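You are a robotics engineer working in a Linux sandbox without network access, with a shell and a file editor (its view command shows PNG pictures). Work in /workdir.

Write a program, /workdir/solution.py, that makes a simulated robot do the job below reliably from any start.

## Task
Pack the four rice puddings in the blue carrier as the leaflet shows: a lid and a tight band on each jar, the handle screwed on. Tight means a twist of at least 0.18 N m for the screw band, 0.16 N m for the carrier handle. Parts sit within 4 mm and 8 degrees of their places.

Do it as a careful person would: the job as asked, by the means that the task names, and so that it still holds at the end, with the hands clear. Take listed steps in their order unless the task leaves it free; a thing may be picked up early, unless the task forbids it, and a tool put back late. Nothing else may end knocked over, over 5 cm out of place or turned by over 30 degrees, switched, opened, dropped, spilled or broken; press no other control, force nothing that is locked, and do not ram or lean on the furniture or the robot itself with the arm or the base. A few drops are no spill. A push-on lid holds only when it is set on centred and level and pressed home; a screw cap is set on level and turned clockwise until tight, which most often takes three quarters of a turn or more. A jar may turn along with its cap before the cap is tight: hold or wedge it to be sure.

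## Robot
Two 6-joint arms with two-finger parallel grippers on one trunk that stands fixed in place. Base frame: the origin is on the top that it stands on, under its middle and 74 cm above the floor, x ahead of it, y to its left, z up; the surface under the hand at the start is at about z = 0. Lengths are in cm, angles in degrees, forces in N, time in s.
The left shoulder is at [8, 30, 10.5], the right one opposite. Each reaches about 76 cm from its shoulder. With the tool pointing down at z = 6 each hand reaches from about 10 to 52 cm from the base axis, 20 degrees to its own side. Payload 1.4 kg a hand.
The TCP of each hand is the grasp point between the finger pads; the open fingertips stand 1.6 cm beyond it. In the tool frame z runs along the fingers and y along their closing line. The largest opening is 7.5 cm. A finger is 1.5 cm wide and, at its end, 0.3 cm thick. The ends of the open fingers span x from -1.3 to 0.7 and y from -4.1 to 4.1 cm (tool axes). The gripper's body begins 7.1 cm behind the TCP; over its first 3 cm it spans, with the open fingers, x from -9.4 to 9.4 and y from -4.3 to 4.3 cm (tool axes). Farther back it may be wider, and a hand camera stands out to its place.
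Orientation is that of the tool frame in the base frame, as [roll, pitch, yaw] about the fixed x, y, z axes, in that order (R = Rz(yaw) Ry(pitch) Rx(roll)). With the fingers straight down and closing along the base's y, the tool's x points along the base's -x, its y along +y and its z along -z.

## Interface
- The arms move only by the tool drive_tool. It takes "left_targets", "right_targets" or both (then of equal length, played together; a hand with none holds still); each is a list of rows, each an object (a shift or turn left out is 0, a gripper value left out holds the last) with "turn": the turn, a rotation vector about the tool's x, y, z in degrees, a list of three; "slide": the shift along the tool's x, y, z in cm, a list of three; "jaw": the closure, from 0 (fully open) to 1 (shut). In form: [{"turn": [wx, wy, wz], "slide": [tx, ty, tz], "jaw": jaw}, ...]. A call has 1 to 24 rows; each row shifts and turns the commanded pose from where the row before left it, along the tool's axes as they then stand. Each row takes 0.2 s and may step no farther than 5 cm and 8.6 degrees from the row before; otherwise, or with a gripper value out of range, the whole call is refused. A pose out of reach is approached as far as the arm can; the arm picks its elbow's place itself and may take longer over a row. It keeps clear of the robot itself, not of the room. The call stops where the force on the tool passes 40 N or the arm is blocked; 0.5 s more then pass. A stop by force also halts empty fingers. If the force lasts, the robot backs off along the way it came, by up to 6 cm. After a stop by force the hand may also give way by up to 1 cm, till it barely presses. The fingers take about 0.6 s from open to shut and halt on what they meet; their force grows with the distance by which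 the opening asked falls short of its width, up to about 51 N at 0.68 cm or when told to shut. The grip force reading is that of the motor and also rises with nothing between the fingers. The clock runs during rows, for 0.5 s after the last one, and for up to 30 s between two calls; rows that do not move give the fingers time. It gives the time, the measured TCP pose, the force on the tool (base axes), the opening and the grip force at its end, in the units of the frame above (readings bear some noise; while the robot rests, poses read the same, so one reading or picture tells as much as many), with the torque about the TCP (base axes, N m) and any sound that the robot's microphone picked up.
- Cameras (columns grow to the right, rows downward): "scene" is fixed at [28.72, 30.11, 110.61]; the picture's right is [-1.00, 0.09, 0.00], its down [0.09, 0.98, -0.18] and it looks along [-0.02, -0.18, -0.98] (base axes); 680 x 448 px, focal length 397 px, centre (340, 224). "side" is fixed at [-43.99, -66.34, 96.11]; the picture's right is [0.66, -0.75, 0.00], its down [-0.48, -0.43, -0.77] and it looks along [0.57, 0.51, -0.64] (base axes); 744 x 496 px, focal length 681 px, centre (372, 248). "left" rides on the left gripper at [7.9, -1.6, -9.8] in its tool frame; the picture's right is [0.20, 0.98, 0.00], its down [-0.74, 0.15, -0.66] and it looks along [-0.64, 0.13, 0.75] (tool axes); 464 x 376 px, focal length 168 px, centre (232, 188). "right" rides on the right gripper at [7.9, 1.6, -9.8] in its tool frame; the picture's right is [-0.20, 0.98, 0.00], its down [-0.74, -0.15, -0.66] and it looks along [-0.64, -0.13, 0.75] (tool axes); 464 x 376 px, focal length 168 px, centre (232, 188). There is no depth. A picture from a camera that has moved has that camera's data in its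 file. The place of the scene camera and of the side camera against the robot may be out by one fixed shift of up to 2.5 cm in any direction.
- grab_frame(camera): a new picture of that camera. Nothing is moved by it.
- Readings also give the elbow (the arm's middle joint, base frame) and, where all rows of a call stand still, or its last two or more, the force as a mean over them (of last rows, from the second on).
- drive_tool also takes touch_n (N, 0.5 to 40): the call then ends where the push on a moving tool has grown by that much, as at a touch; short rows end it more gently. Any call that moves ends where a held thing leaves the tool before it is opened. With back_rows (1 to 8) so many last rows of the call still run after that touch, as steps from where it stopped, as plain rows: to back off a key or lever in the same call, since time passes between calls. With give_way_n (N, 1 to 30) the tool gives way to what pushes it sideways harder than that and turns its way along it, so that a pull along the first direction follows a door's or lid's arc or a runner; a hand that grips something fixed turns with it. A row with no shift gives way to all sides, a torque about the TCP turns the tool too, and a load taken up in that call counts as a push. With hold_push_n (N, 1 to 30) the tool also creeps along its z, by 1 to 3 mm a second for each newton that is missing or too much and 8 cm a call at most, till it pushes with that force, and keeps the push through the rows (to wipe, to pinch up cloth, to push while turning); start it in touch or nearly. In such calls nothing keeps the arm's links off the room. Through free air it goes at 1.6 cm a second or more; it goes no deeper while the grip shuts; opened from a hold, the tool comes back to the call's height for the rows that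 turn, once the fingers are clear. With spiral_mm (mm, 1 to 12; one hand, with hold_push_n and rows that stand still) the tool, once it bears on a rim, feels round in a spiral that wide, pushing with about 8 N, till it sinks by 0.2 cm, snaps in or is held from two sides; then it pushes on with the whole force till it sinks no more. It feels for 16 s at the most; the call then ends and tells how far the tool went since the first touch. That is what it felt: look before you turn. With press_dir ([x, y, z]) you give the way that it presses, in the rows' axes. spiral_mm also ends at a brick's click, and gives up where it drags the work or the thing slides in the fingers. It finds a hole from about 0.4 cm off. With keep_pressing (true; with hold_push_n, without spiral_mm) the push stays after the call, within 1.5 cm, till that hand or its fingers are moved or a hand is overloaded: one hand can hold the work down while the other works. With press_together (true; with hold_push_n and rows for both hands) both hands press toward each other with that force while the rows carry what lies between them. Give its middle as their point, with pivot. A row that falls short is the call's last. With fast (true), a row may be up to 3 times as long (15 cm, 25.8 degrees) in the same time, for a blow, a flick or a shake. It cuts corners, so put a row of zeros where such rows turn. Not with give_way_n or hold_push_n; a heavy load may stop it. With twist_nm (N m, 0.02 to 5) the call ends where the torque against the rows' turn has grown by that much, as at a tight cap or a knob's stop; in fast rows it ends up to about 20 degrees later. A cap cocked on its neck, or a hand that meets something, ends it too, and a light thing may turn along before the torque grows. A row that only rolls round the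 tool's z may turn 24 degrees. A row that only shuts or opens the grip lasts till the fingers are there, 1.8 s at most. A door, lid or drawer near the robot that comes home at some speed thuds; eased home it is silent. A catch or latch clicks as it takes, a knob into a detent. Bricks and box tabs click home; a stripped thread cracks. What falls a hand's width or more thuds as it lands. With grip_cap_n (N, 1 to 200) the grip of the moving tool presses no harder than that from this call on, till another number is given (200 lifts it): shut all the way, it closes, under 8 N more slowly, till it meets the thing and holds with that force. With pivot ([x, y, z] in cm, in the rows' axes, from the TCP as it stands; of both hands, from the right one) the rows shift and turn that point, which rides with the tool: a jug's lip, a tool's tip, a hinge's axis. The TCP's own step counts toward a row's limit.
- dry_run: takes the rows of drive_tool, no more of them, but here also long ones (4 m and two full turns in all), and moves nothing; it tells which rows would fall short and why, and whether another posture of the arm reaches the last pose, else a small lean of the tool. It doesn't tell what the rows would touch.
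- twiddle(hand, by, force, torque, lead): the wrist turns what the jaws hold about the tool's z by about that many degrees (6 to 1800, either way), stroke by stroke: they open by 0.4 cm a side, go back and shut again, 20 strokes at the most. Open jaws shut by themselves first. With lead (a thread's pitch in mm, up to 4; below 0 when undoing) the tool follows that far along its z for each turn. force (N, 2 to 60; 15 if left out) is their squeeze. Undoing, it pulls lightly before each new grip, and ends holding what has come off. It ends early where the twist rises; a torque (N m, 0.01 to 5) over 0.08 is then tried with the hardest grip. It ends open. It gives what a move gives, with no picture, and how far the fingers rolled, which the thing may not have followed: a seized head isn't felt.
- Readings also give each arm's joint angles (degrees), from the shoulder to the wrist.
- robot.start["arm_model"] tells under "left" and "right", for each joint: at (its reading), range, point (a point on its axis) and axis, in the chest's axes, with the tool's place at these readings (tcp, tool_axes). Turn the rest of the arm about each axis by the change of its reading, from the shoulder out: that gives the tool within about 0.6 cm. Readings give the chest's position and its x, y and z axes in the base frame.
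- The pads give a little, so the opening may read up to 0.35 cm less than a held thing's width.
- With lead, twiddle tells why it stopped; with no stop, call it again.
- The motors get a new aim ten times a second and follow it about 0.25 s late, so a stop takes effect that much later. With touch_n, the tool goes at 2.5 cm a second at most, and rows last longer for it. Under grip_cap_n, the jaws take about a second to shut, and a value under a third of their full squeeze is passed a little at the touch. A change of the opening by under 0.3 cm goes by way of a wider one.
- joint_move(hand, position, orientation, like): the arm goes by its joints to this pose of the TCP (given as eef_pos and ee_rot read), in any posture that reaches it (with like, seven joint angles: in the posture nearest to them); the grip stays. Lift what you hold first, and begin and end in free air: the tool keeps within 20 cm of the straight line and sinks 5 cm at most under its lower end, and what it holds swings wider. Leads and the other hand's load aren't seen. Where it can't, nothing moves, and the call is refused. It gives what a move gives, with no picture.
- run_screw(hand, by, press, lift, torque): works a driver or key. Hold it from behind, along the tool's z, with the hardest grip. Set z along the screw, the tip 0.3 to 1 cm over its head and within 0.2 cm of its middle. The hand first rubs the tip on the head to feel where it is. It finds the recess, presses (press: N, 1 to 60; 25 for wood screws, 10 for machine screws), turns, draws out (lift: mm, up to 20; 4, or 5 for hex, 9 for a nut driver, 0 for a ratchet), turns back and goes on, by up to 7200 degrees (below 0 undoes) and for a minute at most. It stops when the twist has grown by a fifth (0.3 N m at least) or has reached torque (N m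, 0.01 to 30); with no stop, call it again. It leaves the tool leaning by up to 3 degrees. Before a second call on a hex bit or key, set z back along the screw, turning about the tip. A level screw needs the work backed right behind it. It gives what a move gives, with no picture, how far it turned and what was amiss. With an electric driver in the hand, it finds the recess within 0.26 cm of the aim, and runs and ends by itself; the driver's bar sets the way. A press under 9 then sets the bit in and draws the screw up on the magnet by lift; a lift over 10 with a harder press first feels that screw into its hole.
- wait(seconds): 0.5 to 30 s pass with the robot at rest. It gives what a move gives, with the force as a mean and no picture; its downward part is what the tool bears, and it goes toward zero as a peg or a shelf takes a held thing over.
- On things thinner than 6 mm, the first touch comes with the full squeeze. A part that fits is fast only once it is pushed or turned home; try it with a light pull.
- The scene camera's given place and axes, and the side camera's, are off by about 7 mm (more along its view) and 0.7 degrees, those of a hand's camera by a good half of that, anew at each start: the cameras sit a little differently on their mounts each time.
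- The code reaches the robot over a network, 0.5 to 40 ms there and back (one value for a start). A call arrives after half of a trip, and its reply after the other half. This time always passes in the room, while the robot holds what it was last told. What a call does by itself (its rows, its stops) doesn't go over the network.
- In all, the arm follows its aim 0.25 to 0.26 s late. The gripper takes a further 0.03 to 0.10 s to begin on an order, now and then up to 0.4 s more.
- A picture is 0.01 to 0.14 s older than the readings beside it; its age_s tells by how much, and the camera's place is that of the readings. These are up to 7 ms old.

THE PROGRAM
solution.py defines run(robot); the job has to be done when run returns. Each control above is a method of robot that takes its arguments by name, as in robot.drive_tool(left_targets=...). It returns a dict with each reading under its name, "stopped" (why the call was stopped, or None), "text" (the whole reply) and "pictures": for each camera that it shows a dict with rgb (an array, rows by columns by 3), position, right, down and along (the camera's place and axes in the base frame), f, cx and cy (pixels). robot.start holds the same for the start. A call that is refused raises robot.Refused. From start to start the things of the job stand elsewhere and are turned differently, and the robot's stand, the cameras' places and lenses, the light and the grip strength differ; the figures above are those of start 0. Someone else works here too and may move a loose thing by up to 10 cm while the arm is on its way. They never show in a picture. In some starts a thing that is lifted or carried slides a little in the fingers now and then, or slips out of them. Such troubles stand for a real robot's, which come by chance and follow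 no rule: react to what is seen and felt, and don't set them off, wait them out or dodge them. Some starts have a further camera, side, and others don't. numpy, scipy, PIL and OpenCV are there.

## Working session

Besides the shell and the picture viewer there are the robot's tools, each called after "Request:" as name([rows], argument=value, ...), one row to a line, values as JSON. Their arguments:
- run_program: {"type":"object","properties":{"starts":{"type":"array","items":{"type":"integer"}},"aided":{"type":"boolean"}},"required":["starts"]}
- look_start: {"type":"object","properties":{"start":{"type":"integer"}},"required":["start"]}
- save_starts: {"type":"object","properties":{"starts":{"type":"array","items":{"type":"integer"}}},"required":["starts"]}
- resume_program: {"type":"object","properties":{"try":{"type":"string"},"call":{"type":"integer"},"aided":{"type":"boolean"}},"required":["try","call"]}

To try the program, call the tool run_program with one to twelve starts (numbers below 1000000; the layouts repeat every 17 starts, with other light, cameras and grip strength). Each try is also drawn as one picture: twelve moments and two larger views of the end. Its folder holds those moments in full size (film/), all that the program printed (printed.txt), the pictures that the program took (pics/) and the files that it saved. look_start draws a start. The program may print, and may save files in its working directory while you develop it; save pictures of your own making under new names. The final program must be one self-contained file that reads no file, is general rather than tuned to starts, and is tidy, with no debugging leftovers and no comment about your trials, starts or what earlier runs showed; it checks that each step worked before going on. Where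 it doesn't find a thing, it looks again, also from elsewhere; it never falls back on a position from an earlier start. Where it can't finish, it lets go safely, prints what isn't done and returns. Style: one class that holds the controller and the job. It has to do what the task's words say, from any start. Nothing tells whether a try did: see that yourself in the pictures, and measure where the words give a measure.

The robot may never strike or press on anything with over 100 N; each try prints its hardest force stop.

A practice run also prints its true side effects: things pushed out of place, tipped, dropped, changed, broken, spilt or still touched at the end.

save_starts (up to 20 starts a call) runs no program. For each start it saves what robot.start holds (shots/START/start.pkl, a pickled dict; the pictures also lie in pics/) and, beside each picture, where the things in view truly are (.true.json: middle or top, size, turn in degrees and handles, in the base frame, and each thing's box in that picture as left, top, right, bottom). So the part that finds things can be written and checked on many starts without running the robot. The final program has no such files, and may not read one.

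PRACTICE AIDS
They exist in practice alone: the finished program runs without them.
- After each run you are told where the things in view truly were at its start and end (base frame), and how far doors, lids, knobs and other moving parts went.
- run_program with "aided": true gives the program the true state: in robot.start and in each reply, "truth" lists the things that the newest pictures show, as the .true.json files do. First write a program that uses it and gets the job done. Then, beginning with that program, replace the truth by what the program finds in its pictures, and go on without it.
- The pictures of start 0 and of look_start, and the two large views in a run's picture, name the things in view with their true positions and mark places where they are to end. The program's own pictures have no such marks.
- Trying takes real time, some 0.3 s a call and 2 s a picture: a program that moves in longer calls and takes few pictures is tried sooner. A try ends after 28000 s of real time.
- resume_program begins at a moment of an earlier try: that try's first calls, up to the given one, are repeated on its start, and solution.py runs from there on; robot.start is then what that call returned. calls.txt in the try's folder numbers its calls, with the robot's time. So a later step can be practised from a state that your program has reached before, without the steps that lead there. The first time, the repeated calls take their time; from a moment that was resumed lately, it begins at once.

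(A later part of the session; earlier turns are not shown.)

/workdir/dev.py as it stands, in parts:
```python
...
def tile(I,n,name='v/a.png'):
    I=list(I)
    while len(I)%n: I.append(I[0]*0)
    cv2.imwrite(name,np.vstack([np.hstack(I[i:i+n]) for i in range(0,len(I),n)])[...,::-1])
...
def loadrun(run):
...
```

Request:
run_program(starts=[4,6,8,9,10,0,2,7,11,15], aided=true)

```text
start 4: the program ran to its end; ended at 961 s after 617 calls; force stops 0; side effects: none; picture: runs/014_start4/film.png
truly, at the start (base frame, cm): jar carrier middle [38.8, 16.3, 2.0], turned -80.0 degrees; pudding jar middle [47.7, 35.0, 4.3], turned -110.0 degrees; pudding jar lid middle [42.1, -5.4, 2.1], turned 15.0 degrees; pudding jar middle [20.3, 18.7, 3.3], turned -177.0 degrees; pudding jar lid middle [53.2, -21.5, 1.1], turned -174.0 degrees; pudding jar middle [26.0, 34.9, 4.3], turned 93.0 degrees; pudding jar lid middle [28.8, -30.9, 1.3], turned 34.0 degrees; pudding jar middle [19.9, 26.9, 3.3], turned 30.0 degrees; pudding jar lid middle [17.5, -10.9, 1.1], turned 138.0 degrees; screw band middle [44.2, -27.3, 1.8], turned 83.0 degrees; screw band middle [32.9, -16.4, 1.8], turned -99.0 degrees; screw band middle [17.2, 9.5, 0.8], turned -38.0 degrees; screw band middle [20.7, -1.9, 1.3], turned 36.0 degrees; carrier handle middle [32.6, 1.3, 6.1], turned -140.0 degrees; pudding board middle [37.3, 42.1, 0.5], turned -91.0 degrees; lid board middle [35.5, -16.0, 1.0], turned -90.0 degrees
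truly, at the end (base frame, cm): jar carrier middle [38.7, 16.3, 2.0], turned -80.0 degrees; pudding jar middle [44.0, 12.7, 4.3], turned -78.0 degrees; pudding jar lid middle [34.9, 11.0, 8.1], turned 25.0 degrees; pudding jar middle [42.4, 21.7, 4.3], turned -79.0 degrees; pudding jar lid middle [44.0, 12.6, 8.1], turned -120.0 degrees; pudding jar middle [34.9, 11.0, 4.3], turned 100.0 degrees; pudding jar lid middle [42.4, 21.6, 8.1], turned 107.0 degrees; pudding jar middle [33.3, 20.1, 4.3], turned 101.0 degrees; pudding jar lid middle [33.4, 20.0, 8.1], turned -165.0 degrees; screw band middle [44.0, 12.7, 7.4], turned 49.0 degrees; screw band middle [42.4, 21.7, 7.4], turned -145.0 degrees; screw band middle [34.9, 11.0, 7.4], turned -117.0 degrees; screw band middle [33.3, 20.1, 7.4], turned -29.0 degrees; carrier handle middle [38.7, 16.3, 8.9], turned -126.0 degrees; napkin middle [34.5, -47.9, 2.1], its own corners [[37.2, -40.3, 0.1], [42.2, -48.4, 0.1], [32.9, -59.1, 0.1], [26.0, -52.7, 0.1]], 27% lying open; daisy pitcher middle [22.5, -59.8, 6.0], turned -90.0 degrees
truly, parts that move: left lid clip turns from 0 (shut) to 70 (open) degrees: 70 at the start, 70 to 70 on the way, 70 at the end
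Looking again: the handle does not go into its place.
real 1213 cpu 62

start 6: the program ran to its end; ended at 858 s after 517 calls; force stops 0; side effects: none; picture: runs/014_start6/film.png
truly, at the start (base frame, cm): jar carrier middle [37.8, -3.8, 2.0], turned 99.0 degrees; pudding jar middle [30.4, 14.0, 4.3], turned -91.0 degrees; pudding jar lid middle [26.7, -48.5, 2.1], turned -15.0 degrees; pudding jar middle [25.1, 37.7, 3.8], turned 54.0 degrees; pudding jar lid middle [35.7, -19.9, 1.1], turned -166.0 degrees; pudding jar middle [37.4, 35.8, 4.3], turned 109.0 degrees; pudding jar lid middle [23.5, -25.6, 2.1], turned 25.0 degrees; pudding jar middle [48.2, 25.2, 4.3], turned 126.0 degrees; pudding jar lid middle [21.6, -8.4, 1.1], turned 100.0 degrees; screw band middle [55.2, -36.3, 0.8], turned 159.0 degrees; screw band middle [38.3, -35.5, 1.8], turned 92.0 degrees; screw band middle [42.9, -50.7, 1.3], turned -170.0 degrees; screw band middle [21.9, -39.0, 1.8], turned 161.0 degrees; carrier handle middle [33.1, -48.4, 7.1], turned 16.0 degrees; pudding board middle [34.7, 22.9, 0.5], turned -84.0 degrees; napkin middle [34.5, -67.9, 2.1], its own corners [[37.2, -60.3, 0.1], [42.2, -68.4, 0.1], [32.9, -79.1, 0.1], [26.0, -72.7, 0.1]], 27% lying open
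truly, at the end (base frame, cm): jar carrier middle [37.8, -3.8, 2.0], turned 99.0 degrees; pudding jar middle [41.6, 1.4, 4.3], turned -169.0 degrees; pudding jar lid middle [41.6, 1.5, 8.1], turned 24.0 degrees; pudding jar middle [32.5, 0.0, 4.3], turned -79.0 degrees; pudding jar lid middle [32.5, 0.0, 8.1], turned -127.0 degrees; pudding jar middle [34.0, -9.1, 4.3], turned 10.0 degrees; pudding jar lid middle [43.1, -7.7, 8.1], turned 7.0 degrees; pudding jar middle [43.0, -7.7, 4.3], turned 9.0 degrees; pudding jar lid middle [33.9, -9.1, 8.1], turned 81.0 degrees; screw band middle [41.6, 1.4, 7.4], turned 104.0 degrees; screw band middle [43.0, -7.7, 7.4], turned 45.0 degrees; screw band middle [34.0, -9.1, 7.4], turned -175.0 degrees; screw band middle [32.5, 0.0, 7.4], turned 100.0 degrees; carrier handle middle [37.8, -3.8, 8.9], turned 82.0 degrees; lid board middle [34.8, -35.7, 1.0], turned -88.0 degrees; pudding board middle [34.7, 22.9, 0.5], turned -84.0 degrees
real 1040 cpu 48

start 8: the program ran to its end; ended at 948 s after 579 calls; force stops 0; side effects: supper napkin was pushed out of place; picture: runs/014_start8/film.png
truly, at the start (base frame, cm): jar carrier middle [22.8, 13.6, 2.0], turned 91.0 degrees; pudding jar middle [14.4, 32.9, 3.9], turned 106.0 degrees; pudding jar lid middle [35.5, -22.7, 2.1], turned 115.0 degrees; pudding jar middle [30.8, 33.6, 4.3], turned 148.0 degrees; pudding jar lid middle [42.6, -28.3, 2.1], turned -111.0 degrees; pudding jar middle [16.8, 52.9, 4.3], turned 101.0 degrees; pudding jar lid middle [38.3, -2.0, 1.7], turned 0.0 degrees; pudding jar middle [39.0, 22.4, 3.3], turned 144.0 degrees; pudding jar lid middle [29.6, -13.7, 2.1], turned 169.0 degrees; screw band middle [48.6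, -13.5, 0.8], turned -19.0 degrees; screw band middle [37.5, 4.5, 0.8], turned 12.0 degrees; screw band middle [22.4, -30.6, 1.4], turned -180.0 degrees; screw band middle [11.6, -8.1, 0.8], turned 153.0 degrees; carrier handle middle [35.3, -37.6, 1.7], turned -180.0 degrees; pudding board middle [30.5, 42.0, 0.5], turned -90.0 degrees; lid board middle [30.5, -16.0, 1.0], turned -90.0 degrees
truly, at the end (base frame, cm): jar carrier middle [22.8, 13.6, 2.0], turned 91.0 degrees; pudding jar middle [18.2, 18.1, 4.3], turned -179.0 degrees; pudding jar lid middle [18.1, 18.1, 8.1], turned -172.0 degrees; pudding jar middle [27.3, 18.3, 4.3], turned 179.0 degrees; pudding jar lid middle [18.3, 9.0, 8.1], turned -41.0 degrees; pudding jar middle [27.4, 9.2, 4.3], turned 1.0 degrees; pudding jar lid middle [27.2, 18.3, 8.1], turned 59.0 degrees; pudding jar middle [18.3, 8.9, 4.3], turned 92.0 degrees; pudding jar lid middle [27.4, 9.2, 8.1], turned -170.0 degrees; screw band middle [18.2, 18.1, 7.4], turned -61.0 degrees; screw band middle [27.3, 18.3, 7.4], turned -55.0 degrees; screw band middle [18.3, 8.9, 7.4], turned -140.0 degrees; screw band middle [27.4, 9.2, 7.4], turned 97.0 degrees; carrier handle middle [22.8, 13.6, 8.9], turned -110.0 degrees; pudding board middle [30.5, 42.0, 0.5], turned -90.0 degrees; daisy pitcher middle [17.5, -59.8, 6.0], turned -90.0 degrees
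Looking again: the carrier is not where it was.
real 1257 cpu 60

start 9: the program ran to its end; ended at 968 s after 621 calls; force stops 0; side effects: none; picture: runs/014_start9/film.png
truly, at the start (base frame, cm): jar carrier middle [34.4, 5.4, 2.0], turned -86.0 degrees; pudding jar middle [47.5, 44.3, 4.3], turned -101.0 degrees; pudding jar lid middle [47.4, -12.7, 2.1], turned -54.0 degrees; pudding jar middle [38.4, 49.4, 4.3], turned 70.0 degrees; pudding jar lid middle [17.4, -9.4, 1.1], turned -145.0 degrees; pudding jar middle [22.4, 29.4, 4.3], turned 84.0 degrees; pudding jar lid middle [38.7, -10.2, 2.1], turned 24.0 degrees; pudding jar middle [42.0, 24.1, 4.3], turned -19.0 degrees; pudding jar lid middle [17.2, -1.9, 1.1], turned 5.0 degrees; screw band middle [15.6, -21.9, 0.8], turned 58.0 degrees; screw band middle [37.5, -23.5, 1.8], turned 75.0 degrees; screw band middle [24.0, -29.0, 1.8], turned 64.0 degrees; screw band middle [46.4, -30.8, 1.8], turned -64.0 degrees; carrier handle middle [49.9, -4.8, 6.1], turned -98.0 degrees; pudding board middle [35.5, 37.0, 0.5], turned -90.0 degrees; lid board middle [35.5, -21.0, 1.0], turned -90.0 degrees
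truly, at the end (base frame, cm): jar carrier middle [34.4, 5.4, 2.0], turned -86.0 degrees; pudding jar middle [30.1, 0.5, 4.3], turned -84.0 degrees; pudding jar lid middle [29.4, 9.8, 8.1], turned -68.0 degrees; pudding jar middle [38.6, 10.4, 4.3], turned 4.0 degrees; pudding jar lid middle [38.6, 10.4, 8.1], turned -99.0 degrees; pudding jar middle [29.5, 9.7, 4.3], turned 3.0 degrees; pudding jar lid middle [39.3, 1.2, 8.1], turned 34.0 degrees; pudding jar middle [39.3, 1.2, 4.3], turned 6.0 degrees; pudding jar lid middle [30.0, 0.4, 8.1], turned -10.0 degrees; screw band middle [38.6, 10.4, 7.4], turned 29.0 degrees; screw band middle [39.3, 1.2, 7.4], turned 17.0 degrees; screw band middle [29.5, 9.7, 7.4], turned -19.0 degrees; screw band middle [30.1, 0.5, 7.4], turned -113.0 degrees; carrier handle middle [34.4, 5.4, 8.9], turned -75.0 degrees; napkin middle [34.5, -52.9, 2.1], its own corners [[37.2, -45.3, 0.1], [42.2, -53.4, 0.1], [32.9, -64.1, 0.1], [26.0, -57.7, 0.1]], 27% lying open; pudding board middle [35.5, 37.0, 0.5], turned -90.0 degrees
Looking again: the fingers missed the band.
Looking again: the band is not where it was.
real 1153 cpu 68

start 10: the program ran to its end; ended at 1069 s after 664 calls; force stops 0; side effects: none; picture: runs/014_start10/film.png
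truly, at the start (base frame, cm): jar carrier middle [35.2, 6.1, 2.0], turned -83.0 degrees; pudding jar middle [36.7, 27.4, 4.3], turned 161.0 degrees; pudding jar lid middle [54.8, -27.4, 1.1], turned 149.0 degrees; pudding jar middle [28.7, 45.3, 4.3], turned -107.0 degrees; pudding jar lid middle [43.5, -13.2, 2.1], turned -55.0 degrees; pudding jar middle [17.8, 9.8, 3.3], turned 73.0 degrees; pudding jar lid middle [25.6, -17.1, 2.1], turned -69.0 degrees; pudding jar middle [26.5, 30.7, 4.3], turned 47.0 degrees; pudding jar lid middle [18.5, -24.9, 1.1], turned 82.0 degrees; screw band middle [29.3, -36.6, 1.8], turned -85.0 degrees; screw band middle [46.1, -21.5, 1.8], turned 8.0 degrees; screw band middle [43.1, -33.2, 1.8], turned 78.0 degrees; screw band middle [17.4, -14.9, 0.8], turned -148.0 degrees; carrier handle middle [33.5, -43.1, 6.1], turned -155.0 degrees; lid board middle [35.5, -26.0, 1.0], turned -90.0 degrees; pudding board middle [35.7, 34.1, 0.5], turned -84.0 degrees
truly, at the end (base frame, cm): jar carrier middle [35.1, 6.1, 2.0], turned -83.0 degrees; pudding jar middle [31.1, 0.9, 4.3], turned 98.0 degrees; pudding jar lid middle [40.2, 2.2, 8.1], turned -171.0 degrees; pudding jar middle [39.1, 11.3, 4.3], turned 98.0 degrees; pudding jar lid middle [30.0, 10.1, 8.1], turned -29.0 degrees; pudding jar middle [40.2, 2.2, 4.3], turned 8.0 degrees; pudding jar lid middle [31.0, 1.0, 8.1], turned -49.0 degrees; pudding jar middle [30.0, 10.1, 4.3], turned 99.0 degrees; pudding jar lid middle [39.1, 11.3, 8.1], turned 135.0 degrees; screw band middle [39.1, 11.3, 7.4], turned -135.0 degrees; screw band middle [40.2, 2.2, 7.4], turned -58.0 degrees; screw band middle [31.1, 0.9, 7.4], turned 31.0 degrees; screw band middle [30.0, 10.1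, 7.4], turned 117.0 degrees; carrier handle middle [35.1, 6.1, 8.9], turned -38.0 degrees; pudding board middle [35.7, 34.1, 0.5], turned -84.0 degrees; napkin middle [34.5, -57.9, 2.1], its own corners [[37.2, -50.3, 0.1], [42.2, -58.4, 0.1], [32.9, -69.1, 0.1], [26.0, -62.7, 0.1]], 27% lying open
Looking again: the handle does not go into its place.
real 1312 cpu 67

start 0: the program ran to its end; ended at 964 s after 623 calls; force stops 0; side effects: supper napkin was pushed out of place; picture: runs/014_start0/film.png
truly, at the start (base frame, cm): jar carrier middle [30.3, 11.9, 2.0], turned 25.0 degrees; pudding jar middle [21.5, 51.1, 4.3], turned 44.0 degrees; pudding jar lid middle [45.8, -11.0, 2.1], turned 97.0 degrees; pudding jar middle [41.8, 41.2, 4.3], turned 89.0 degrees; pudding jar lid middle [43.7, -23.9, 2.1], turned 23.0 degrees; pudding jar middle [32.7, 53.4, 4.3], turned 130.0 degrees; pudding jar lid middle [48.0, 9.4, 1.1], turned 31.0 degrees; pudding jar middle [38.8, 31.4, 4.3], turned 103.0 degrees; pudding jar lid middle [20.6, -6.1, 1.8], turned -106.0 degrees; screw band middle [35.2, -6.1, 1.8], turned 111.0 degrees; screw band middle [53.9, -14.0, 0.8], turned -3.0 degrees; screw band middle [29.4, -23.3, 1.8], turned -87.0 degrees; screw band middle [16.1, -20.0, 0.8], turned 177.0 degrees; carrier handle middle [36.1, -38.2, 1.7], turned 2.0 degrees; pudding board middle [33.4, 43.4, 0.5], turned -112.0 degrees; lid board middle [35.5, -16.0, 1.0], turned -90.0 degrees
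truly, at the end (base frame, cm): jar carrier middle [30.3, 11.8, 2.0], turned 25.0 degrees; pudding jar middle [32.6, 17.9, 4.3], turned -67.0 degrees; pudding jar lid middle [24.2, 14.1, 8.1], turned 138.0 degrees; pudding jar middle [24.2, 14.2, 4.3], turned 26.0 degrees; pudding jar lid middle [28.0, 5.8, 8.1], turned 71.0 degrees; pudding jar middle [36.4, 9.6, 4.3], turned 25.0 degrees; pudding jar lid middle [32.6, 18.0, 8.1], turned 50.0 degrees; pudding jar middle [28.0, 5.8, 4.3], turned 26.0 degrees; pudding jar lid middle [36.3, 9.6, 8.1], turned -69.0 degrees; screw band middle [28.0, 5.8, 7.4], turned 58.0 degrees; screw band middle [36.4, 9.6, 7.4], turned -73.0 degrees; screw band middle [24.2, 14.2, 7.4], turned -128.0 degrees; screw band middle [32.6, 17.9, 7.4], turned 164.0 degrees; carrier handle middle [30.3, 11.8, 8.9], turned -17.0 degrees; pudding board middle [33.4, 43.4, 0.5], turned -112.0 degrees; daisy pitcher middle [22.5, -59.8, 6.0], turned -90.0 degrees
Looking again: the carrier is not where it was.
Letting go: there is no way to set the handle down as it is held.
Looking again: the carrier is not where it was.
real 1241 cpu 73

start 2: the program ran to its end; ended at 869 s after 535 calls; force stops 0; side effects: none; picture: runs/014_start2/film.png
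truly, at the start (base frame, cm): jar carrier middle [40.6, 10.7, 2.0], turned -12.0 degrees; pudding jar middle [29.2, 56.4, 4.0], turned -43.0 degrees; pudding jar lid middle [37.9, -9.3, 2.1], turned -112.0 degrees; pudding jar middle [37.1, 29.5, 4.3], turned 57.0 degrees; pudding jar lid middle [17.2, -3.7, 1.1], turned -179.0 degrees; pudding jar middle [25.6, 45.9, 4.3], turned 178.0 degrees; pudding jar lid middle [27.4, -23.9, 2.1], turned 142.0 degrees; pudding jar middle [23.8, 21.2, 3.3], turned 24.0 degrees; pudding jar lid middle [45.5, -16.2, 2.1], turned -25.0 degrees; screw band middle [55.3, -15.5, 0.8], turned -15.0 degrees; screw band middle [31.2, -33.3, 0.8], turned -158.0 degrees; screw band middle [47.5, -24.8, 1.8], turned 118.0 degrees; screw band middle [20.0, 10.9, 0.8], turned 107.0 degrees; carrier handle middle [16.3, -18.5, 6.1], turned -56.0 degrees; pudding board middle [35.5, 42.0, 0.5], turned -90.0 degrees; lid board middle [35.5, -16.0, 1.0], turned -90.0 degrees
truly, at the end (base frame, cm): jar carrier middle [40.6, 10.7, 2.0], turned -12.0 degrees; pudding jar middle [44.1, 5.2, 4.3], turned -100.0 degrees; pudding jar lid middle [35.2, 7.2, 8.1], turned -95.0 degrees; pudding jar middle [46.0, 14.3, 4.3], turned 78.0 degrees; pudding jar lid middle [37.0, 16.3, 8.1], turned -139.0 degrees; pudding jar middle [37.1, 16.3, 4.3], turned 168.0 degrees; pudding jar lid middle [46.0, 14.3, 8.1], turned -161.0 degrees; pudding jar middle [35.1, 7.2, 4.3], turned -11.0 degrees; pudding jar lid middle [44.0, 5.1, 8.1], turned -2.0 degrees; screw band middle [37.1, 16.3, 7.4], turned -67.0 degrees; screw band middle [46.0, 14.3, 7.4], turned -104.0 degrees; screw band middle [35.1, 7.2, 7.4], turned 52.0 degrees; screw band middle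 [44.1, 5.2, 7.4], turned 30.0 degrees; carrier handle middle [40.6, 10.7, 8.9], turned -6.0 degrees; napkin middle [34.5, -47.9, 2.1], its own corners [[37.2, -40.3, 0.1], [42.2, -48.4, 0.1], [32.9, -59.1, 0.1], [26.0, -52.7, 0.1]], 27% lying open; pudding board middle [35.5, 42.0, 0.5], turned -90.0 degrees
real 1076 cpu 46

start 7: the program ran to its end; ended at 895 s after 550 calls; force stops 0; side effects: none; picture: runs/014_start7/film.png
truly, at the start (base frame, cm): jar carrier middle [38.2, 21.4, 2.0], turned -62.0 degrees; pudding jar middle [22.8, 64.6, 4.3], turned 39.0 degrees; pudding jar lid middle [34.8, -21.4, 1.1], turned 101.0 degrees; pudding jar middle [21.0, 50.7, 4.3], turned 118.0 degrees; pudding jar lid middle [47.9, -11.1, 2.1], turned 71.0 degrees; pudding jar middle [37.2, 49.7, 4.3], turned 32.0 degrees; pudding jar lid middle [20.9, 19.5, 1.1], turned 27.0 degrees; pudding jar middle [15.7, 43.4, 3.8], turned -25.0 degrees; pudding jar lid middle [42.7, -20.0, 1.7], turned -128.0 degrees; screw band middle [26.9, -18.9, 1.8], turned 168.0 degrees; screw band middle [16.5, -3.9, 0.8], turned 110.0 degrees; screw band middle [20.5, 10.9, 0.8], turned -110.0 degrees; screw band middle [19.1, -13.4, 1.3], turned -95.0 degrees; carrier handle middle [37.6, -10.9, 7.1], turned 5.0 degrees; napkin middle [34.5, -37.9, 2.1], its own corners [[37.2, -30.3, 0.1], [42.2, -38.4, 0.1], [32.9, -49.1, 0.1], [26.0, -42.7, 0.1]], 27% lying open; pudding carrier leaflet middle [62.9, 20.7, 13.3], turned -91.0 degrees
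truly, at the end (base frame, cm): jar carrier middle [38.2, 21.4, 2.0], turned -62.0 degrees; pudding jar middle [40.1, 27.6, 4.3], turned 30.0 degrees; pudding jar lid middle [36.3, 15.2, 8.1], turned 144.0 degrees; pudding jar middle [36.3, 15.2, 4.3], turned 30.0 degrees; pudding jar lid middle [44.4, 19.5, 8.1], turned 104.0 degrees; pudding jar middle [44.4, 19.5, 4.3], turned 31.0 degrees; pudding jar lid middle [40.1, 27.6, 8.1], turned 105.0 degrees; pudding jar middle [31.9, 23.3, 4.3], turned -152.0 degrees; pudding jar lid middle [31.9, 23.3, 8.1], turned -91.0 degrees; screw band middle [36.3, 15.2, 7.4], turned 99.0 degrees; screw band middle [44.4, 19.5, 7.4], turned 61.0 degrees; screw band middle [31.9, 23.3, 7.4], turned 178.0 degrees; screw band middle [40.1, 27.6, 7.4], turned -174.0 degrees; carrier handle middle [38.2, 21.4, 8.9], turned 45.0 degrees; daisy pitcher middle [22.5, -49.8, 6.0], turned -90.0 degrees; napkin middle [34.5, -37.9, 2.1], its own corners [[37.2, -30.3, 0.1], [42.2, -38.4, 0.1], [32.9, -49.1, 0.1], [26.0, -42.7, 0.1]], 27% lying open
truly, parts that move: left lid clip turns from 0 (shut) to 70 (open) degrees: 70 at the start, 70 to 70 on the way, 70 at the end
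Looking again: the jar is not where it was.
real 1107 cpu 61

start 11: the program ran to its end; ended at 937 s after 593 calls; force stops 0; side effects: none; picture: runs/014_start11/film.png
truly, at the start (base frame, cm): jar carrier middle [35.5, 3.0, 2.0], turned -90.0 degrees; pudding jar middle [20.7, 11.4, 3.3], turned -116.0 degrees; pudding jar lid middle [48.9, -13.2, 2.1], turned -19.0 degrees; pudding jar middle [29.6, 46.9, 3.9], turned 93.0 degrees; pudding jar lid middle [55.3, -24.5, 1.1], turned 129.0 degrees; pudding jar middle [18.7, 37.2, 3.8], turned 144.0 degrees; pudding jar lid middle [39.1, -13.1, 2.1], turned 66.0 degrees; pudding jar middle [30.3, 23.6, 4.3], turned 8.0 degrees; pudding jar lid middle [17.4, -9.8, 1.1], turned -64.0 degrees; screw band middle [33.2, -30.4, 1.8], turned 60.0 degrees; screw band middle [15.6, -21.8, 0.8], turned -147.0 degrees; screw band middle [30.6, -15.3, 1.8], turned 88.0 degrees; screw band middle [24.2, -36.5, 1.8], turned -53.0 degrees; carrier handle middle [41.3, -47.1, 1.7], turned 4.0 degrees; pudding board middle [35.5, 32.0, 0.5], turned -90.0 degrees; lid board middle [35.5, -26.0, 1.0], turned -90.0 degrees
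truly, at the end (base frame, cm): jar carrier middle [35.5, 3.0, 2.0], turned -90.0 degrees; pudding jar middle [30.8, 7.6, 4.3], turned -89.0 degrees; pudding jar lid middle [30.9, -1.6, 8.1], turned 8.0 degrees; pudding jar middle [40.1, 7.5, 4.3], turned 91.0 degrees; pudding jar lid middle [40.0, -1.7, 8.1], turned 160.0 degrees; pudding jar middle [30.9, -1.6, 4.3], turned 91.0 degrees; pudding jar middle [40.1, -1.6, 4.3], turned 0.0 degrees; pudding jar lid middle [30.8, 7.6, 8.1], turned -30.0 degrees; screw band middle [40.1, -1.6, 7.4], turned -8.0 degrees; screw band middle [40.1, 7.5, 7.4], turned -157.0 degrees; screw band middle [30.9, -1.6, 7.4], turned 2.0 degrees; screw band middle [30.8, 7.6, 7.4], turned -122.0 degrees; carrier handle middle [35.5, 3.0, 8.9], turned -137.0 degrees; pudding board middle [35.5, 32.0, 0.5], turned -90.0 degrees; lid board middle [35.5, -26.0, 1.0], turned -90.0 degrees; napkin middle [34.7, -58.2, 1.8], its own corners [[37.7, -48.9, 0.1], [42.4, -58.6, 0.1], [33.1, -69.1, 0.1], [26.0, -62.7, 0.1]], 27% lying open
Looking again: the carrier is not where it was.
real 1171 cpu 61

start 15: the program ran to its end; ended at 929 s after 575 calls; force stops 0; side effects: none; picture: runs/014_start15/film.png
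truly, at the start (base frame, cm): jar carrier middle [36.5, 15.9, 2.0], turned -98.0 degrees; pudding jar middle [29.4, 47.5, 4.3], turned -142.0 degrees; pudding jar lid middle [29.4, -23.1, 2.1], turned -157.0 degrees; pudding jar middle [50.9, 41.4, 4.0], turned -92.0 degrees; pudding jar lid middle [31.3, -0.9, 1.3], turned -142.0 degrees; pudding jar middle [16.6, 23.4, 3.3], turned -148.0 degrees; pudding jar lid middle [19.4, -0.3, 1.1], turned 13.0 degrees; pudding jar middle [35.7, 33.6, 4.3], turned 17.0 degrees; pudding jar lid middle [19.1, 15.8, 1.1], turned -2.0 degrees; screw band middle [32.2, -33.9, 0.8], turned -175.0 degrees; screw band middle [18.7, -22.1, 0.8], turned -91.0 degrees; screw band middle [16.0, -9.1, 0.8], turned 121.0 degrees; screw band middle [44.9, -23.8, 1.8], turned 70.0 degrees; carrier handle middle [36.6, -9.6, 7.1], turned -108.0 degrees; pudding board middle [35.5, 42.0, 0.5], turned -90.0 degrees; lid board middle [35.5, -16.0, 1.0], turned -90.0 degrees
truly, at the end (base frame, cm): jar carrier middle [36.5, 15.9, 2.0], turned -98.0 degrees; pudding jar middle [40.4, 10.7, 4.3], turned 172.0 degrees; pudding jar lid middle [40.3, 10.7, 8.1], turned -119.0 degrees; pudding jar middle [32.7, 21.1, 4.3], turned -96.0 degrees; pudding jar lid middle [32.7, 21.0, 8.1], turned -119.0 degrees; pudding jar middle [31.3, 12.0, 4.3], turned 171.0 degrees; pudding jar lid middle [31.3, 12.0, 8.1], turned 44.0 degrees; pudding jar middle [41.7, 19.8, 4.3], turned -8.0 degrees; pudding jar lid middle [41.7, 19.8, 8.1], turned 62.0 degrees; screw band middle [32.7, 21.1, 7.4], turned -158.0 degrees; screw band middle [41.7, 19.8, 7.4], turned -32.0 degrees; screw band middle [31.3, 12.0, 7.4], turned 68.0 degrees; screw band middle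 [40.4, 10.7, 7.4], turned 18.0 degrees; carrier handle middle [36.5, 15.9, 8.9], turned -76.0 degrees; napkin middle [34.5, -47.9, 2.1], its own corners [[37.2, -40.3, 0.1], [42.2, -48.4, 0.1], [32.9, -59.1, 0.1], [26.0, -52.7, 0.1]], 27% lying open; pudding board middle [35.5, 42.0, 0.5], turned -90.0 degrees
Looking again: there is no way to set the band down as it is held.
real 1107 cpu 59
```

```bash
cd /workdir && cp -r src src_014
for s in 0 8 11; do echo == $s; sed -n '/PICK handle/,$p' runs/014_start$s/log.txt | grep -v -E "stroke|grip 3.[3-6].*xxx|measure band|low cmd" | cut -c1-200 | head -$((s==0?24:11)); done
```

```text
== 0
 639 #431 PICK handle right lean 80 cost 4.8 [ 34.21 -31.82   1.73] t87 seat 0 [28.22 12.08  2.7 ] t0 [-33.  20.  14.  55.   4.  55.]
 645 #436   measure handle 0.64 n151 [-0.01 -0.12 -0.03] tilt 88.0 TRUE d[-0.51  0.06 -0.21] z1.7 tilt 87 yaw 2.0
 650 #440   grip 3.56 37.1 [-0.    0.26 -0.17]
 662 #445   hold 0.43 n141 [ 4.72  1.08 -0.37] [  4.2 -23.8   3.9] gap 3.57 tilt 23.4 TRUE d[-1.38 -1.17  1.37] z13.0 tilt 11 yaw 140.0
 662 #445 SETBACK RuntimeError('the carrier is not where it was')
 666 #448   hold 0.41 n164 [-3.76  1.34  0.75] [ 5.  20.5 -7.1] gap 3.57 tilt 44.1 TRUE d[ 1.67  0.93 -0.73] z11.5 tilt 17 yaw 133.0
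 709 #486   carrier 0.69 n3925 [-0.03  0.08 -0.07] 0.0 [([30.3, 11.9, 2.0], 25.0)]
 709 #486 STOCK bo(34,-16 t0 0.89) bo(31,44 t0 0.84) ha(41,4 t85 0.75) cpu 9 [0, 0]
 709 #486 PICK handle left lean 80 cost 16.3 [40.92  3.98  1.39] t85 seat 0 [28.19 12.16  2.7 ] t0 [-13.  34.  -2.  33. -22. -53.]
 723 #489   measure handle 0.75 n134 [-0.15 -0.01  0.01] tilt 84.3 TRUE d[ 0.12 -0.16  0.1 ] z2.1 tilt 84 yaw -40.0
 728 #493   grip 3.45 39.0 [ 0.02  0.12 -0.01]
 736 #498   hold 0.73 n168 [-0.1  -0.08 -0.19] [-0.3  0.7 -0.2] gap 3.45 tilt 2.8 TRUE d[ 0.18 -0.41  0.42] z12.7 tilt 2 yaw -74.0
 736 #498 SETBACK RuntimeError('the carrier is not where it was')
 741 #501   hold 0.76 n169 [-0.1  -0.08 -0.18] [-0.4  0.9 -0.3] gap 3.45 tilt 1.5 TRUE d[-0.03 -0.53  0.47] z10.6 tilt 1 yaw -56.0
 747 #505   lower True
 747 #506   hold 0.76 n167 [-0.1  -0.08 -0.19] [-0.3  0.8 -0.3] gap 3.45 tilt 0.1 TRUE d[ 0.02 -0.51  0.5 ] z7.1 tilt 1 yaw -55.0
 787 #544   carrier 0.69 n3610 [-0.03  0.04 -0.06] 0.0 [([30.3, 11.9, 2.0], 25.0)]
 787 #544 STOCK bo(34,-16 t0 0.85) bo(31,43 t0 0.80) ha(43,-9 t0 0.84) cpu 8 [0, 0]
 787 #544 PICK handle right lean 32 cost 0.4 [43.28 -9.39  1.  ] t0 seat 0 [28.16 12.2   2.7 ] t0 [29. 12.  5. 35.  1. -4.]
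 799 #547   measure handle 0.88 n113 [-0.02 -0.08 -0.01] tilt 0.1 TRUE d[-0.14 -0.15  0.01] z7.1 tilt 0 yaw -55.0
 804 #551   grip 3.49 38.5 [ 0.17 -0.05 -0.  ]
 810 #555   hold 0.82 n118 [-0.2   0.15 -0.07] [ 0.7  0.  -0.1] gap 3.49 tilt 1.4 TRUE d[-0.02  0.06  0.05] z12.3 tilt 2 yaw -20.0
 810 #555   carrier 0.71 n611 [ 0.06 -0.08 -0.04] -0.1 [([30.3, 11.9, 2.0], 25.0)]
 814 #558   lower True
== 8
 675 #440 PICK handle right lean 80 cost 6.6 [ 35.71 -31.27   1.45] t87 seat 0 [23.03 14.    2.7 ] t0 [-30.  33.  -1.  76.   1.  61.]
 681 #445   measure handle 0.58 n146 [-0.05  0.06  0.02] tilt 87.0 TRUE d[ 0.09  0.08 -0.09] z1.7 tilt 87 yaw -180.0
 686 #448   grip 3.58 32.2 [-0.08  0.04 -0.11]
 699 #454   hold 0.54 n163 [-0.69  0.01 -0.03] [0.3 1.7 0.5] gap 3.56 tilt 2.7 TRUE d[0.09 0.32 0.17] z12.7 tilt 1 yaw 42.0
 699 #454 SETBACK RuntimeError('the carrier is not where it was')
 704 #457   hold 0.60 n161 [-1.04  0.11 -0.4 ] [0.5 1.4 0.1] gap 3.56 tilt 0.6 TRUE d[0.41 0.54 0.56] z9.6 tilt 2 yaw 16.0
 710 #462   lower True
 710 #463   hold 0.53 n160 [-0.83  0.01 -0.21] [0.  1.4 0. ] gap 3.56 tilt 0.5 TRUE d[0.3  0.39 0.45] z6.5 tilt 3 yaw 15.0
 751 #501   carrier 0.69 n3184 [-0.12 -0.06 -0.02] -0.3 [([22.8, 13.6, 2.0], 91.0)]
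 751 #501 STOCK bo(30,42 t0 0.92) bo(31,-16 t0 0.91) ha(41,10 t2 0.75) cpu 7 [0, 0]
 751 #501 PICK handle left lean 24 cost 0.2 [40.85  9.68  0.1 ] t2 seat 0 [22.91 13.93  2.7 ] t0 [-30.  18.  -3.  54.   4. -23.]
== 11
 655 #440 PICK handle right lean 80 cost 5.9 [ 40.81 -40.56   1.66] t87 seat 0 [34.69  3.26  2.7 ] t0 [-39.  41. -19.  69.   4.  46.]
 661 #445   measure handle 0.76 n146 [-0.03 -0.07 -0.  ] tilt 87.1 TRUE d[ 0.08  0.04 -0.27] z1.7 tilt 87 yaw 4.0
 667 #449   grip 3.51 32.9 [-0.12  0.05  0.03]
 677 #454   hold 0.72 n159 [-0.19  0.07 -0.16] [0.4 0.7 0.4] gap 3.51 tilt 1.5 TRUE d[ 0.2  -0.17  0.36] z13.0 tilt 1 yaw 169.0
 677 #454   carrier 0.48 n312 [-0.29  0.11 -0.1 ] -0.4 [([35.5, 3.0, 2.0], -90.0)]
 694 #461     stir [0.34 0.18 0.43] F [-1.4, 1.2, 0.2]
 694 #461   lower False
 694 #462   hold 0.71 n158 [-0.24  0.04 -0.16] [0.2 1.  0.4] gap 3.51 tilt 2.0 TRUE d[-0.13 -0.01  0.34] z10.1 tilt 3 yaw 168.0
 697 #466   hold 0.72 n158 [-0.28  0.04 -0.15] [0.3 1.3 0.4] gap 3.51 tilt 0.3 TRUE d[-0.15  0.04  0.34] z13.6 tilt 2 yaw 168.0
 697 #466 SETBACK RuntimeError('the carrier is not where it was')
 701 #469   hold 0.72 n156 [-0.38  0.06 -0.15] [0.3 1.6 0.4] gap 3.51 tilt 0.5 TRUE d[0.12 0.15 0.19] z9.9 tilt 2 yaw -164.0
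```

```bash
cd /workdir && cat > t26.py <<'E'
from dev import *
I=[]
for s in (0,8,11):
    A,V=loadrun(f'014_start{s}'); i=[i for i,v in enumerate(V) if v.by=='pick' and sum(t.seat is not None for t in v.things)==12][0]; I+=[V[i].image,V[i+1].image,V[i+2].image]
tile(I,3)
E
python t26.py
```

```text
(no output)
```

View /workdir/v/a.png

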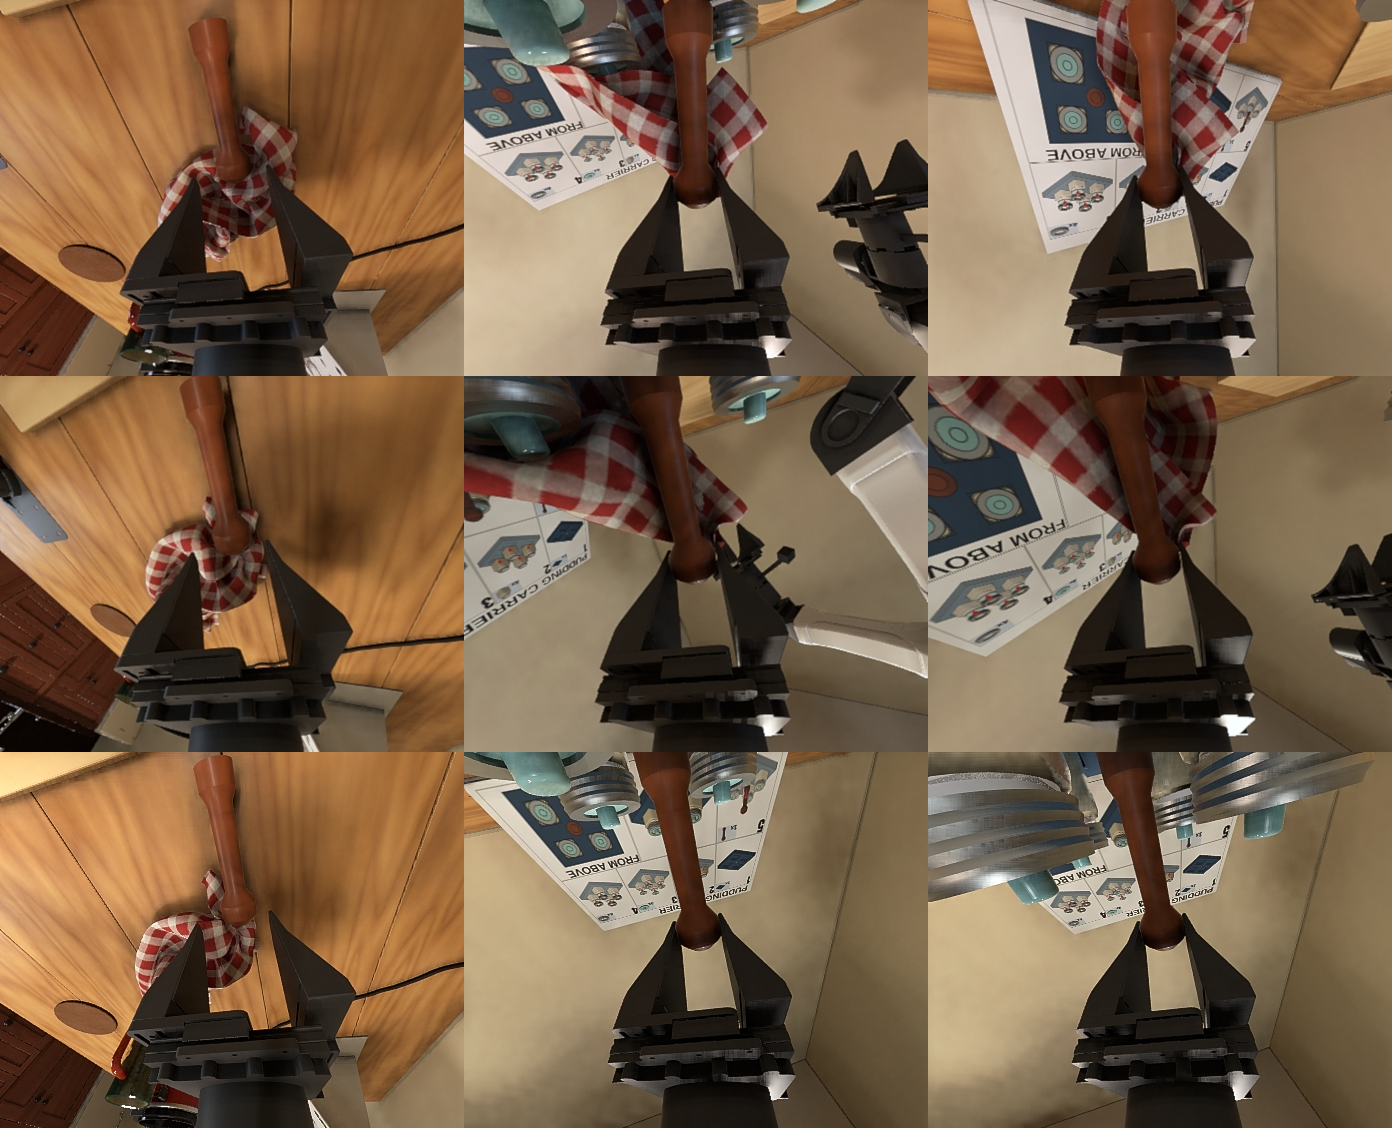

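```bash
cd /workdir
for s in 4 10; do echo == $s; sed -n '/PICK handle/,/SETBACK/p' runs/014_start$s/log.txt | grep -v -E "stroke|measure band|cmd 1.[0-9]" | cut -c1-150 | head -22; done; echo; for s in 2 6 7 9 15; do  sed -n '/PICK handle/,/stroke/p' runs/014_start$s/log.txt | grep -E "hold|cmd -|stir|lower" | cut -c1-150|head -7; echo; done
```

```text
== 4
 671 #445 PICK handle left lean 24 cost 0.0 [32.38  1.41 -0.02] t0 seat 0 [38.6  16.28  2.7 ] t0 [-47.  13.   4.  50.   1.  -6.]
 676 #448   measure handle 0.86 n104 [ 0.08  0.03 -0.01] tilt 0.1 TRUE d[-0.04 -0.09  0.03] z6.1 tilt 0 yaw -140.0
 680 #452   grip 3.45 35.9 [-0.21 -0.02 -0.01]
 685 #456   hold 0.76 n100 [0.16 0.09 0.04] [ 0.4 -0.3  0.2] gap 3.45 tilt 0.5 TRUE d[ 0.01 -0.08  0.14] z12.5 tilt 1 yaw -120.0
 685 #456   carrier 0.72 n641 [-0.06  0.13 -0.02] -0.3 [([38.8, 16.3, 2.0], -80.0)]
 691 #460     low cmd -0.45 [ 0.08  0.01 -0.01] F [2.0, -0.4, 1.9]
 691 #460   lower True
 691 #461   hold 0.69 n95 [1.06 0.13 0.11] [ 0.5 -5.8  0.7] gap 3.45 tilt 6.3 TRUE d[-0.44  0.12  0.05] z9.4 tilt 0 yaw -120.0
 694 #465   hold 0.75 n101 [0.3  0.08 0.04] [ 0.2 -1.1  0.2] gap 3.45 tilt 3.9 TRUE d[-0.03 -0.08  0.06] z13.2 tilt 4 yaw -120.0
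 694 #465   carrier 0.73 n609 [ 0.01  0.02 -0.01] 0.0 [([38.8, 16.3, 2.0], -80.0)]
 700 #468     low cmd -0.45 [ 0.07  0.04 -0.  ] F [-0.8, 0.8, 0.3]
 700 #468   lower True
 700 #469   hold 0.66 n93 [1.23 0.1  0.13] [ 0.4 -6.6  0.5] gap 3.45 tilt 6.2 TRUE d[-0.44  0.1   0.05] z9.4 tilt 0 yaw -120.0
 703 #473   hold 0.78 n99 [ 0.33  0.06 -0.22] [ 0.2 -1.5  0.2] gap 3.45 tilt 4.5 TRUE d[-0.08 -0.08  0.06] z12.9 tilt 5 yaw -121.0
 703 #473   carrier 0.73 n617 [-0.03  0.06 -0.01] 0.1 [([38.8, 16.3, 2.0], -80.0)]
 708 #476     low cmd -0.45 [0.01 0.02 0.05] F [2.1, -0.8, 4.6]
 708 #476   lower True
 708 #477   hold 0.65 n93 [ 1.32  0.08 -0.22] [ 0.3 -6.4  0.3] gap 3.45 tilt 5.7 TRUE d[-0.53  0.16  0.09] z9.4 tilt 0 yaw -121.0
 712 #481   hold 0.79 n99 [ 0.33  0.01 -0.23] [-0.1 -1.5  0.2] gap 3.45 tilt 4.5 TRUE d[-0.03  0.05  0.1 ] z13.3 tilt 5 yaw -121.0
 712 #481   carrier 0.74 n613 [-0.03 -0.04 -0.01] -0.1 [([38.7, 16.3, 2.0], -80.0)]
 717 #484     low cmd -0.45 [0.01 0.03 0.03] F [2.1, -1.8, 4.5]
 717 #484   lower True
== 10
 689 #453 PICK handle right lean 32 cost 0.4 [ 34.19 -43.61   0.35] t0 seat 0 [36.08  5.46  2.7 ] t0 [-24.  -9.  29.  42.  -1.   3.]
 695 #458   measure handle 0.85 n110 [-0.27 -0.   -0.02] tilt 0.2 TRUE d[ 0.52 -0.06 -0.33] z6.1 tilt 0 yaw -155.0
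 699 #461   grip 3.49 33.7 [ 0.12 -0.18 -0.08]
 708 #466   hold 0.86 n112 [0.03 0.01 0.04] [ 0.2 -1.2  0.1] gap 3.49 tilt 0.2 TRUE d[-0.18  0.05  0.11] z12.2 tilt 1 yaw -76.0
 708 #466   carrier 0.70 n585 [ 0.07 -0.05 -0.03] 0.3 [([35.2, 6.1, 2.0], -83.0)]
 713 #469     low cmd -0.45 [-0.02  0.03  0.66] F [0.1, 0.7, 3.4]
 723 #471     stir [-0.04 -0.01 -0.01] F [-0.6, -1.7, -0.7]
 723 #471   lower True
 723 #472   hold 0.71 n105 [ 1.08 -0.23  0.1 ] [-1.  -7.2 -0.6] gap 3.48 tilt 6.8 TRUE d[-0.33 -0.31  0.09] z9.4 tilt 0 yaw -76.0
 726 #476   hold 0.85 n111 [ 0.14 -0.03  0.05] [-0.  -1.9  0.1] gap 3.48 tilt 5.0 TRUE d[ 0.12 -0.1   0.11] z13.5 tilt 6 yaw -74.0
 726 #476   carrier 0.67 n568 [-0.17  0.04 -0.02] 0.3 [([35.1, 6.1, 2.0], -83.0)]
 732 #479     low cmd -0.45 [-0.05 -0.18  0.7 ] F [2.0, 1.6, 4.1]
 742 #481     stir [ 0.12 -0.09  0.  ] F [-2.2, -2.6, -0.7]
 742 #481   lower True
 742 #482   hold 0.73 n105 [ 1.1  -0.23  0.11] [-1.  -7.3 -0.7] gap 3.48 tilt 6.3 TRUE d[-0.48 -0.2   0.09] z9.4 tilt 0 yaw -76.0
 745 #486   hold 0.86 n111 [ 0.26 -0.01  0.04] [ 0.1 -2.4  0.1] gap 3.48 tilt 4.4 TRUE d[ 0.03 -0.04  0.07] z13.6 tilt 5 yaw -74.0
 745 #486   carrier 0.69 n557 [-0.05  0.06 -0.02] -0.0 [([35.1, 6.1, 2.0], -83.0)]
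 751 #489     low cmd -0.45 [-0.1  -0.26  0.66] F [1.2, 0.4, 2.8]
 761 #491     stir [ 0.12 -0.06 -0.01] F [-1.6, -1.8, -0.5]
 761 #491   lower True
 761 #492   hold 0.73 n104 [ 1.2  -0.22  0.07] [-0.9 -7.3 -0.5] gap 3.48 tilt 5.7 TRUE d[-0.51 -0.23  0.14] z9.4 tilt 0 yaw -75.0
 764 #496   hold 0.85 n110 [0.44 0.01 0.05] [ 0.2 -3.3  0.1] gap 3.48 tilt 3.4 TRUE d[-0.21  0.08  0.12] z13.7 tilt 4 yaw -73.0

 700 #469   hold 0.70 n115 [ 0.01 -0.01 -0.13] [-0.1 -0.   0.1] gap 3.48 tilt 1.2 TRUE d[-0.09 -0.12  0.16] z12.5 tilt 1 yaw -10.0
 704 #472     low cmd -0.45 [ 0.03 -0.12  0.6 ] F [0.8, 0.2, 5.1]
 714 #474     stir [ 0.11 -0.09 -0.04] F [-2.2, 1.7, -0.9]
 714 #474   lower True
 714 #475   hold 0.66 n116 [-0.26  0.05 -0.12] [0.2 1.3 0.1] gap 3.48 tilt 0.2 TRUE d[-0.08  0.08  0.13] z9.4 tilt 0 yaw -11.0

 699 #451   hold 0.85 n103 [-0.07  0.04 -0.01] [0.2 0.1 0. ] gap 3.49 tilt 0.9 TRUE d[-0.06 -0.02  0.05] z12.6 tilt 1 yaw 81.0
 706 #456     low cmd -0.45 [-0.   -0.03  0.06] F [0.8, 0.1, 0.6]
 706 #456   lower True
 706 #457   hold 0.74 n103 [-0.16 -0.03 -0.03] [-0.1  0.9 -0. ] gap 3.49 tilt 0.3 TRUE d[-0.07  0.03  0.05] z9.4 tilt 0 yaw 81.0

 736 #482   hold 0.81 n114 [ 0.09 -0.04 -0.12] [-0.3 -0.6 -0.1] gap 3.48 tilt 0.5 TRUE d[-0.02 -0.02  0.06] z12.6 tilt 1 yaw 42.0
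 742 #486     low cmd -0.45 [-0.09 -0.    0.01] F [0.1, 0.5, 5.1]
 742 #486   lower True
 742 #487   hold 0.67 n116 [ 0.01 -0.09 -0.12] [-0.5 -0.2 -0. ] gap 3.48 tilt 0.4 TRUE d[0.11 0.02 0.08] z9.4 tilt 0 yaw 42.0

 763 #525   hold 0.86 n112 [0.23 0.17 0.1 ] [ 0.8 -0.8  0.1] gap 3.47 tilt 0.9 TRUE d[ 0.05 -0.1   0.04] z12.5 tilt 1 yaw -78.0
 769 #530     low cmd -0.45 [ 0.21 -0.06  0.7 ] F [2.3, 2.4, 5.8]
 779 #532     stir [0.19 0.09 0.66] F [-1.7, -1.6, 1.2]
 779 #532   lower False
 779 #533   hold 0.76 n112 [0.07 0.13 0.11] [0.6 0.  0.1] gap 3.47 tilt 0.8 TRUE d[-0.04  0.07  0.12] z10.1 tilt 0 yaw -78.0
 782 #537   hold 0.81 n110 [ 0.22  0.11 -0.07] [ 0.4 -0.5  0.2] gap 3.47 tilt 1.0 TRUE d[-0.08 -0.05  0.21] z13.0 tilt 0 yaw -78.0
 788 #541     low cmd -0.45 [ 0.03 -0.03  0.55] F [0.7, 1.8, 3.5]

 761 #510   hold 0.78 n116 [-0.07  0.08  0.08] [ 0.4 -0.3 -0.2] gap 3.48 tilt 0.8 TRUE d[ 0.08 -0.09  0.08] z12.5 tilt 1 yaw -78.0
 765 #513     low cmd -0.45 [ 0.13 -0.08  0.62] F [0.2, 0.3, 6.5]
 775 #515     stir [-0.   -0.07 -0.06] F [-1.9, 0.4, 0.0]
 775 #515   lower True
 775 #516   hold 0.74 n116 [-0.2   0.05  0.08] [ 0.3  0.3 -0. ] gap 3.47 tilt 0.4 TRUE d[-0.01  0.1   0.16] z9.4 tilt 0 yaw -79.0
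```

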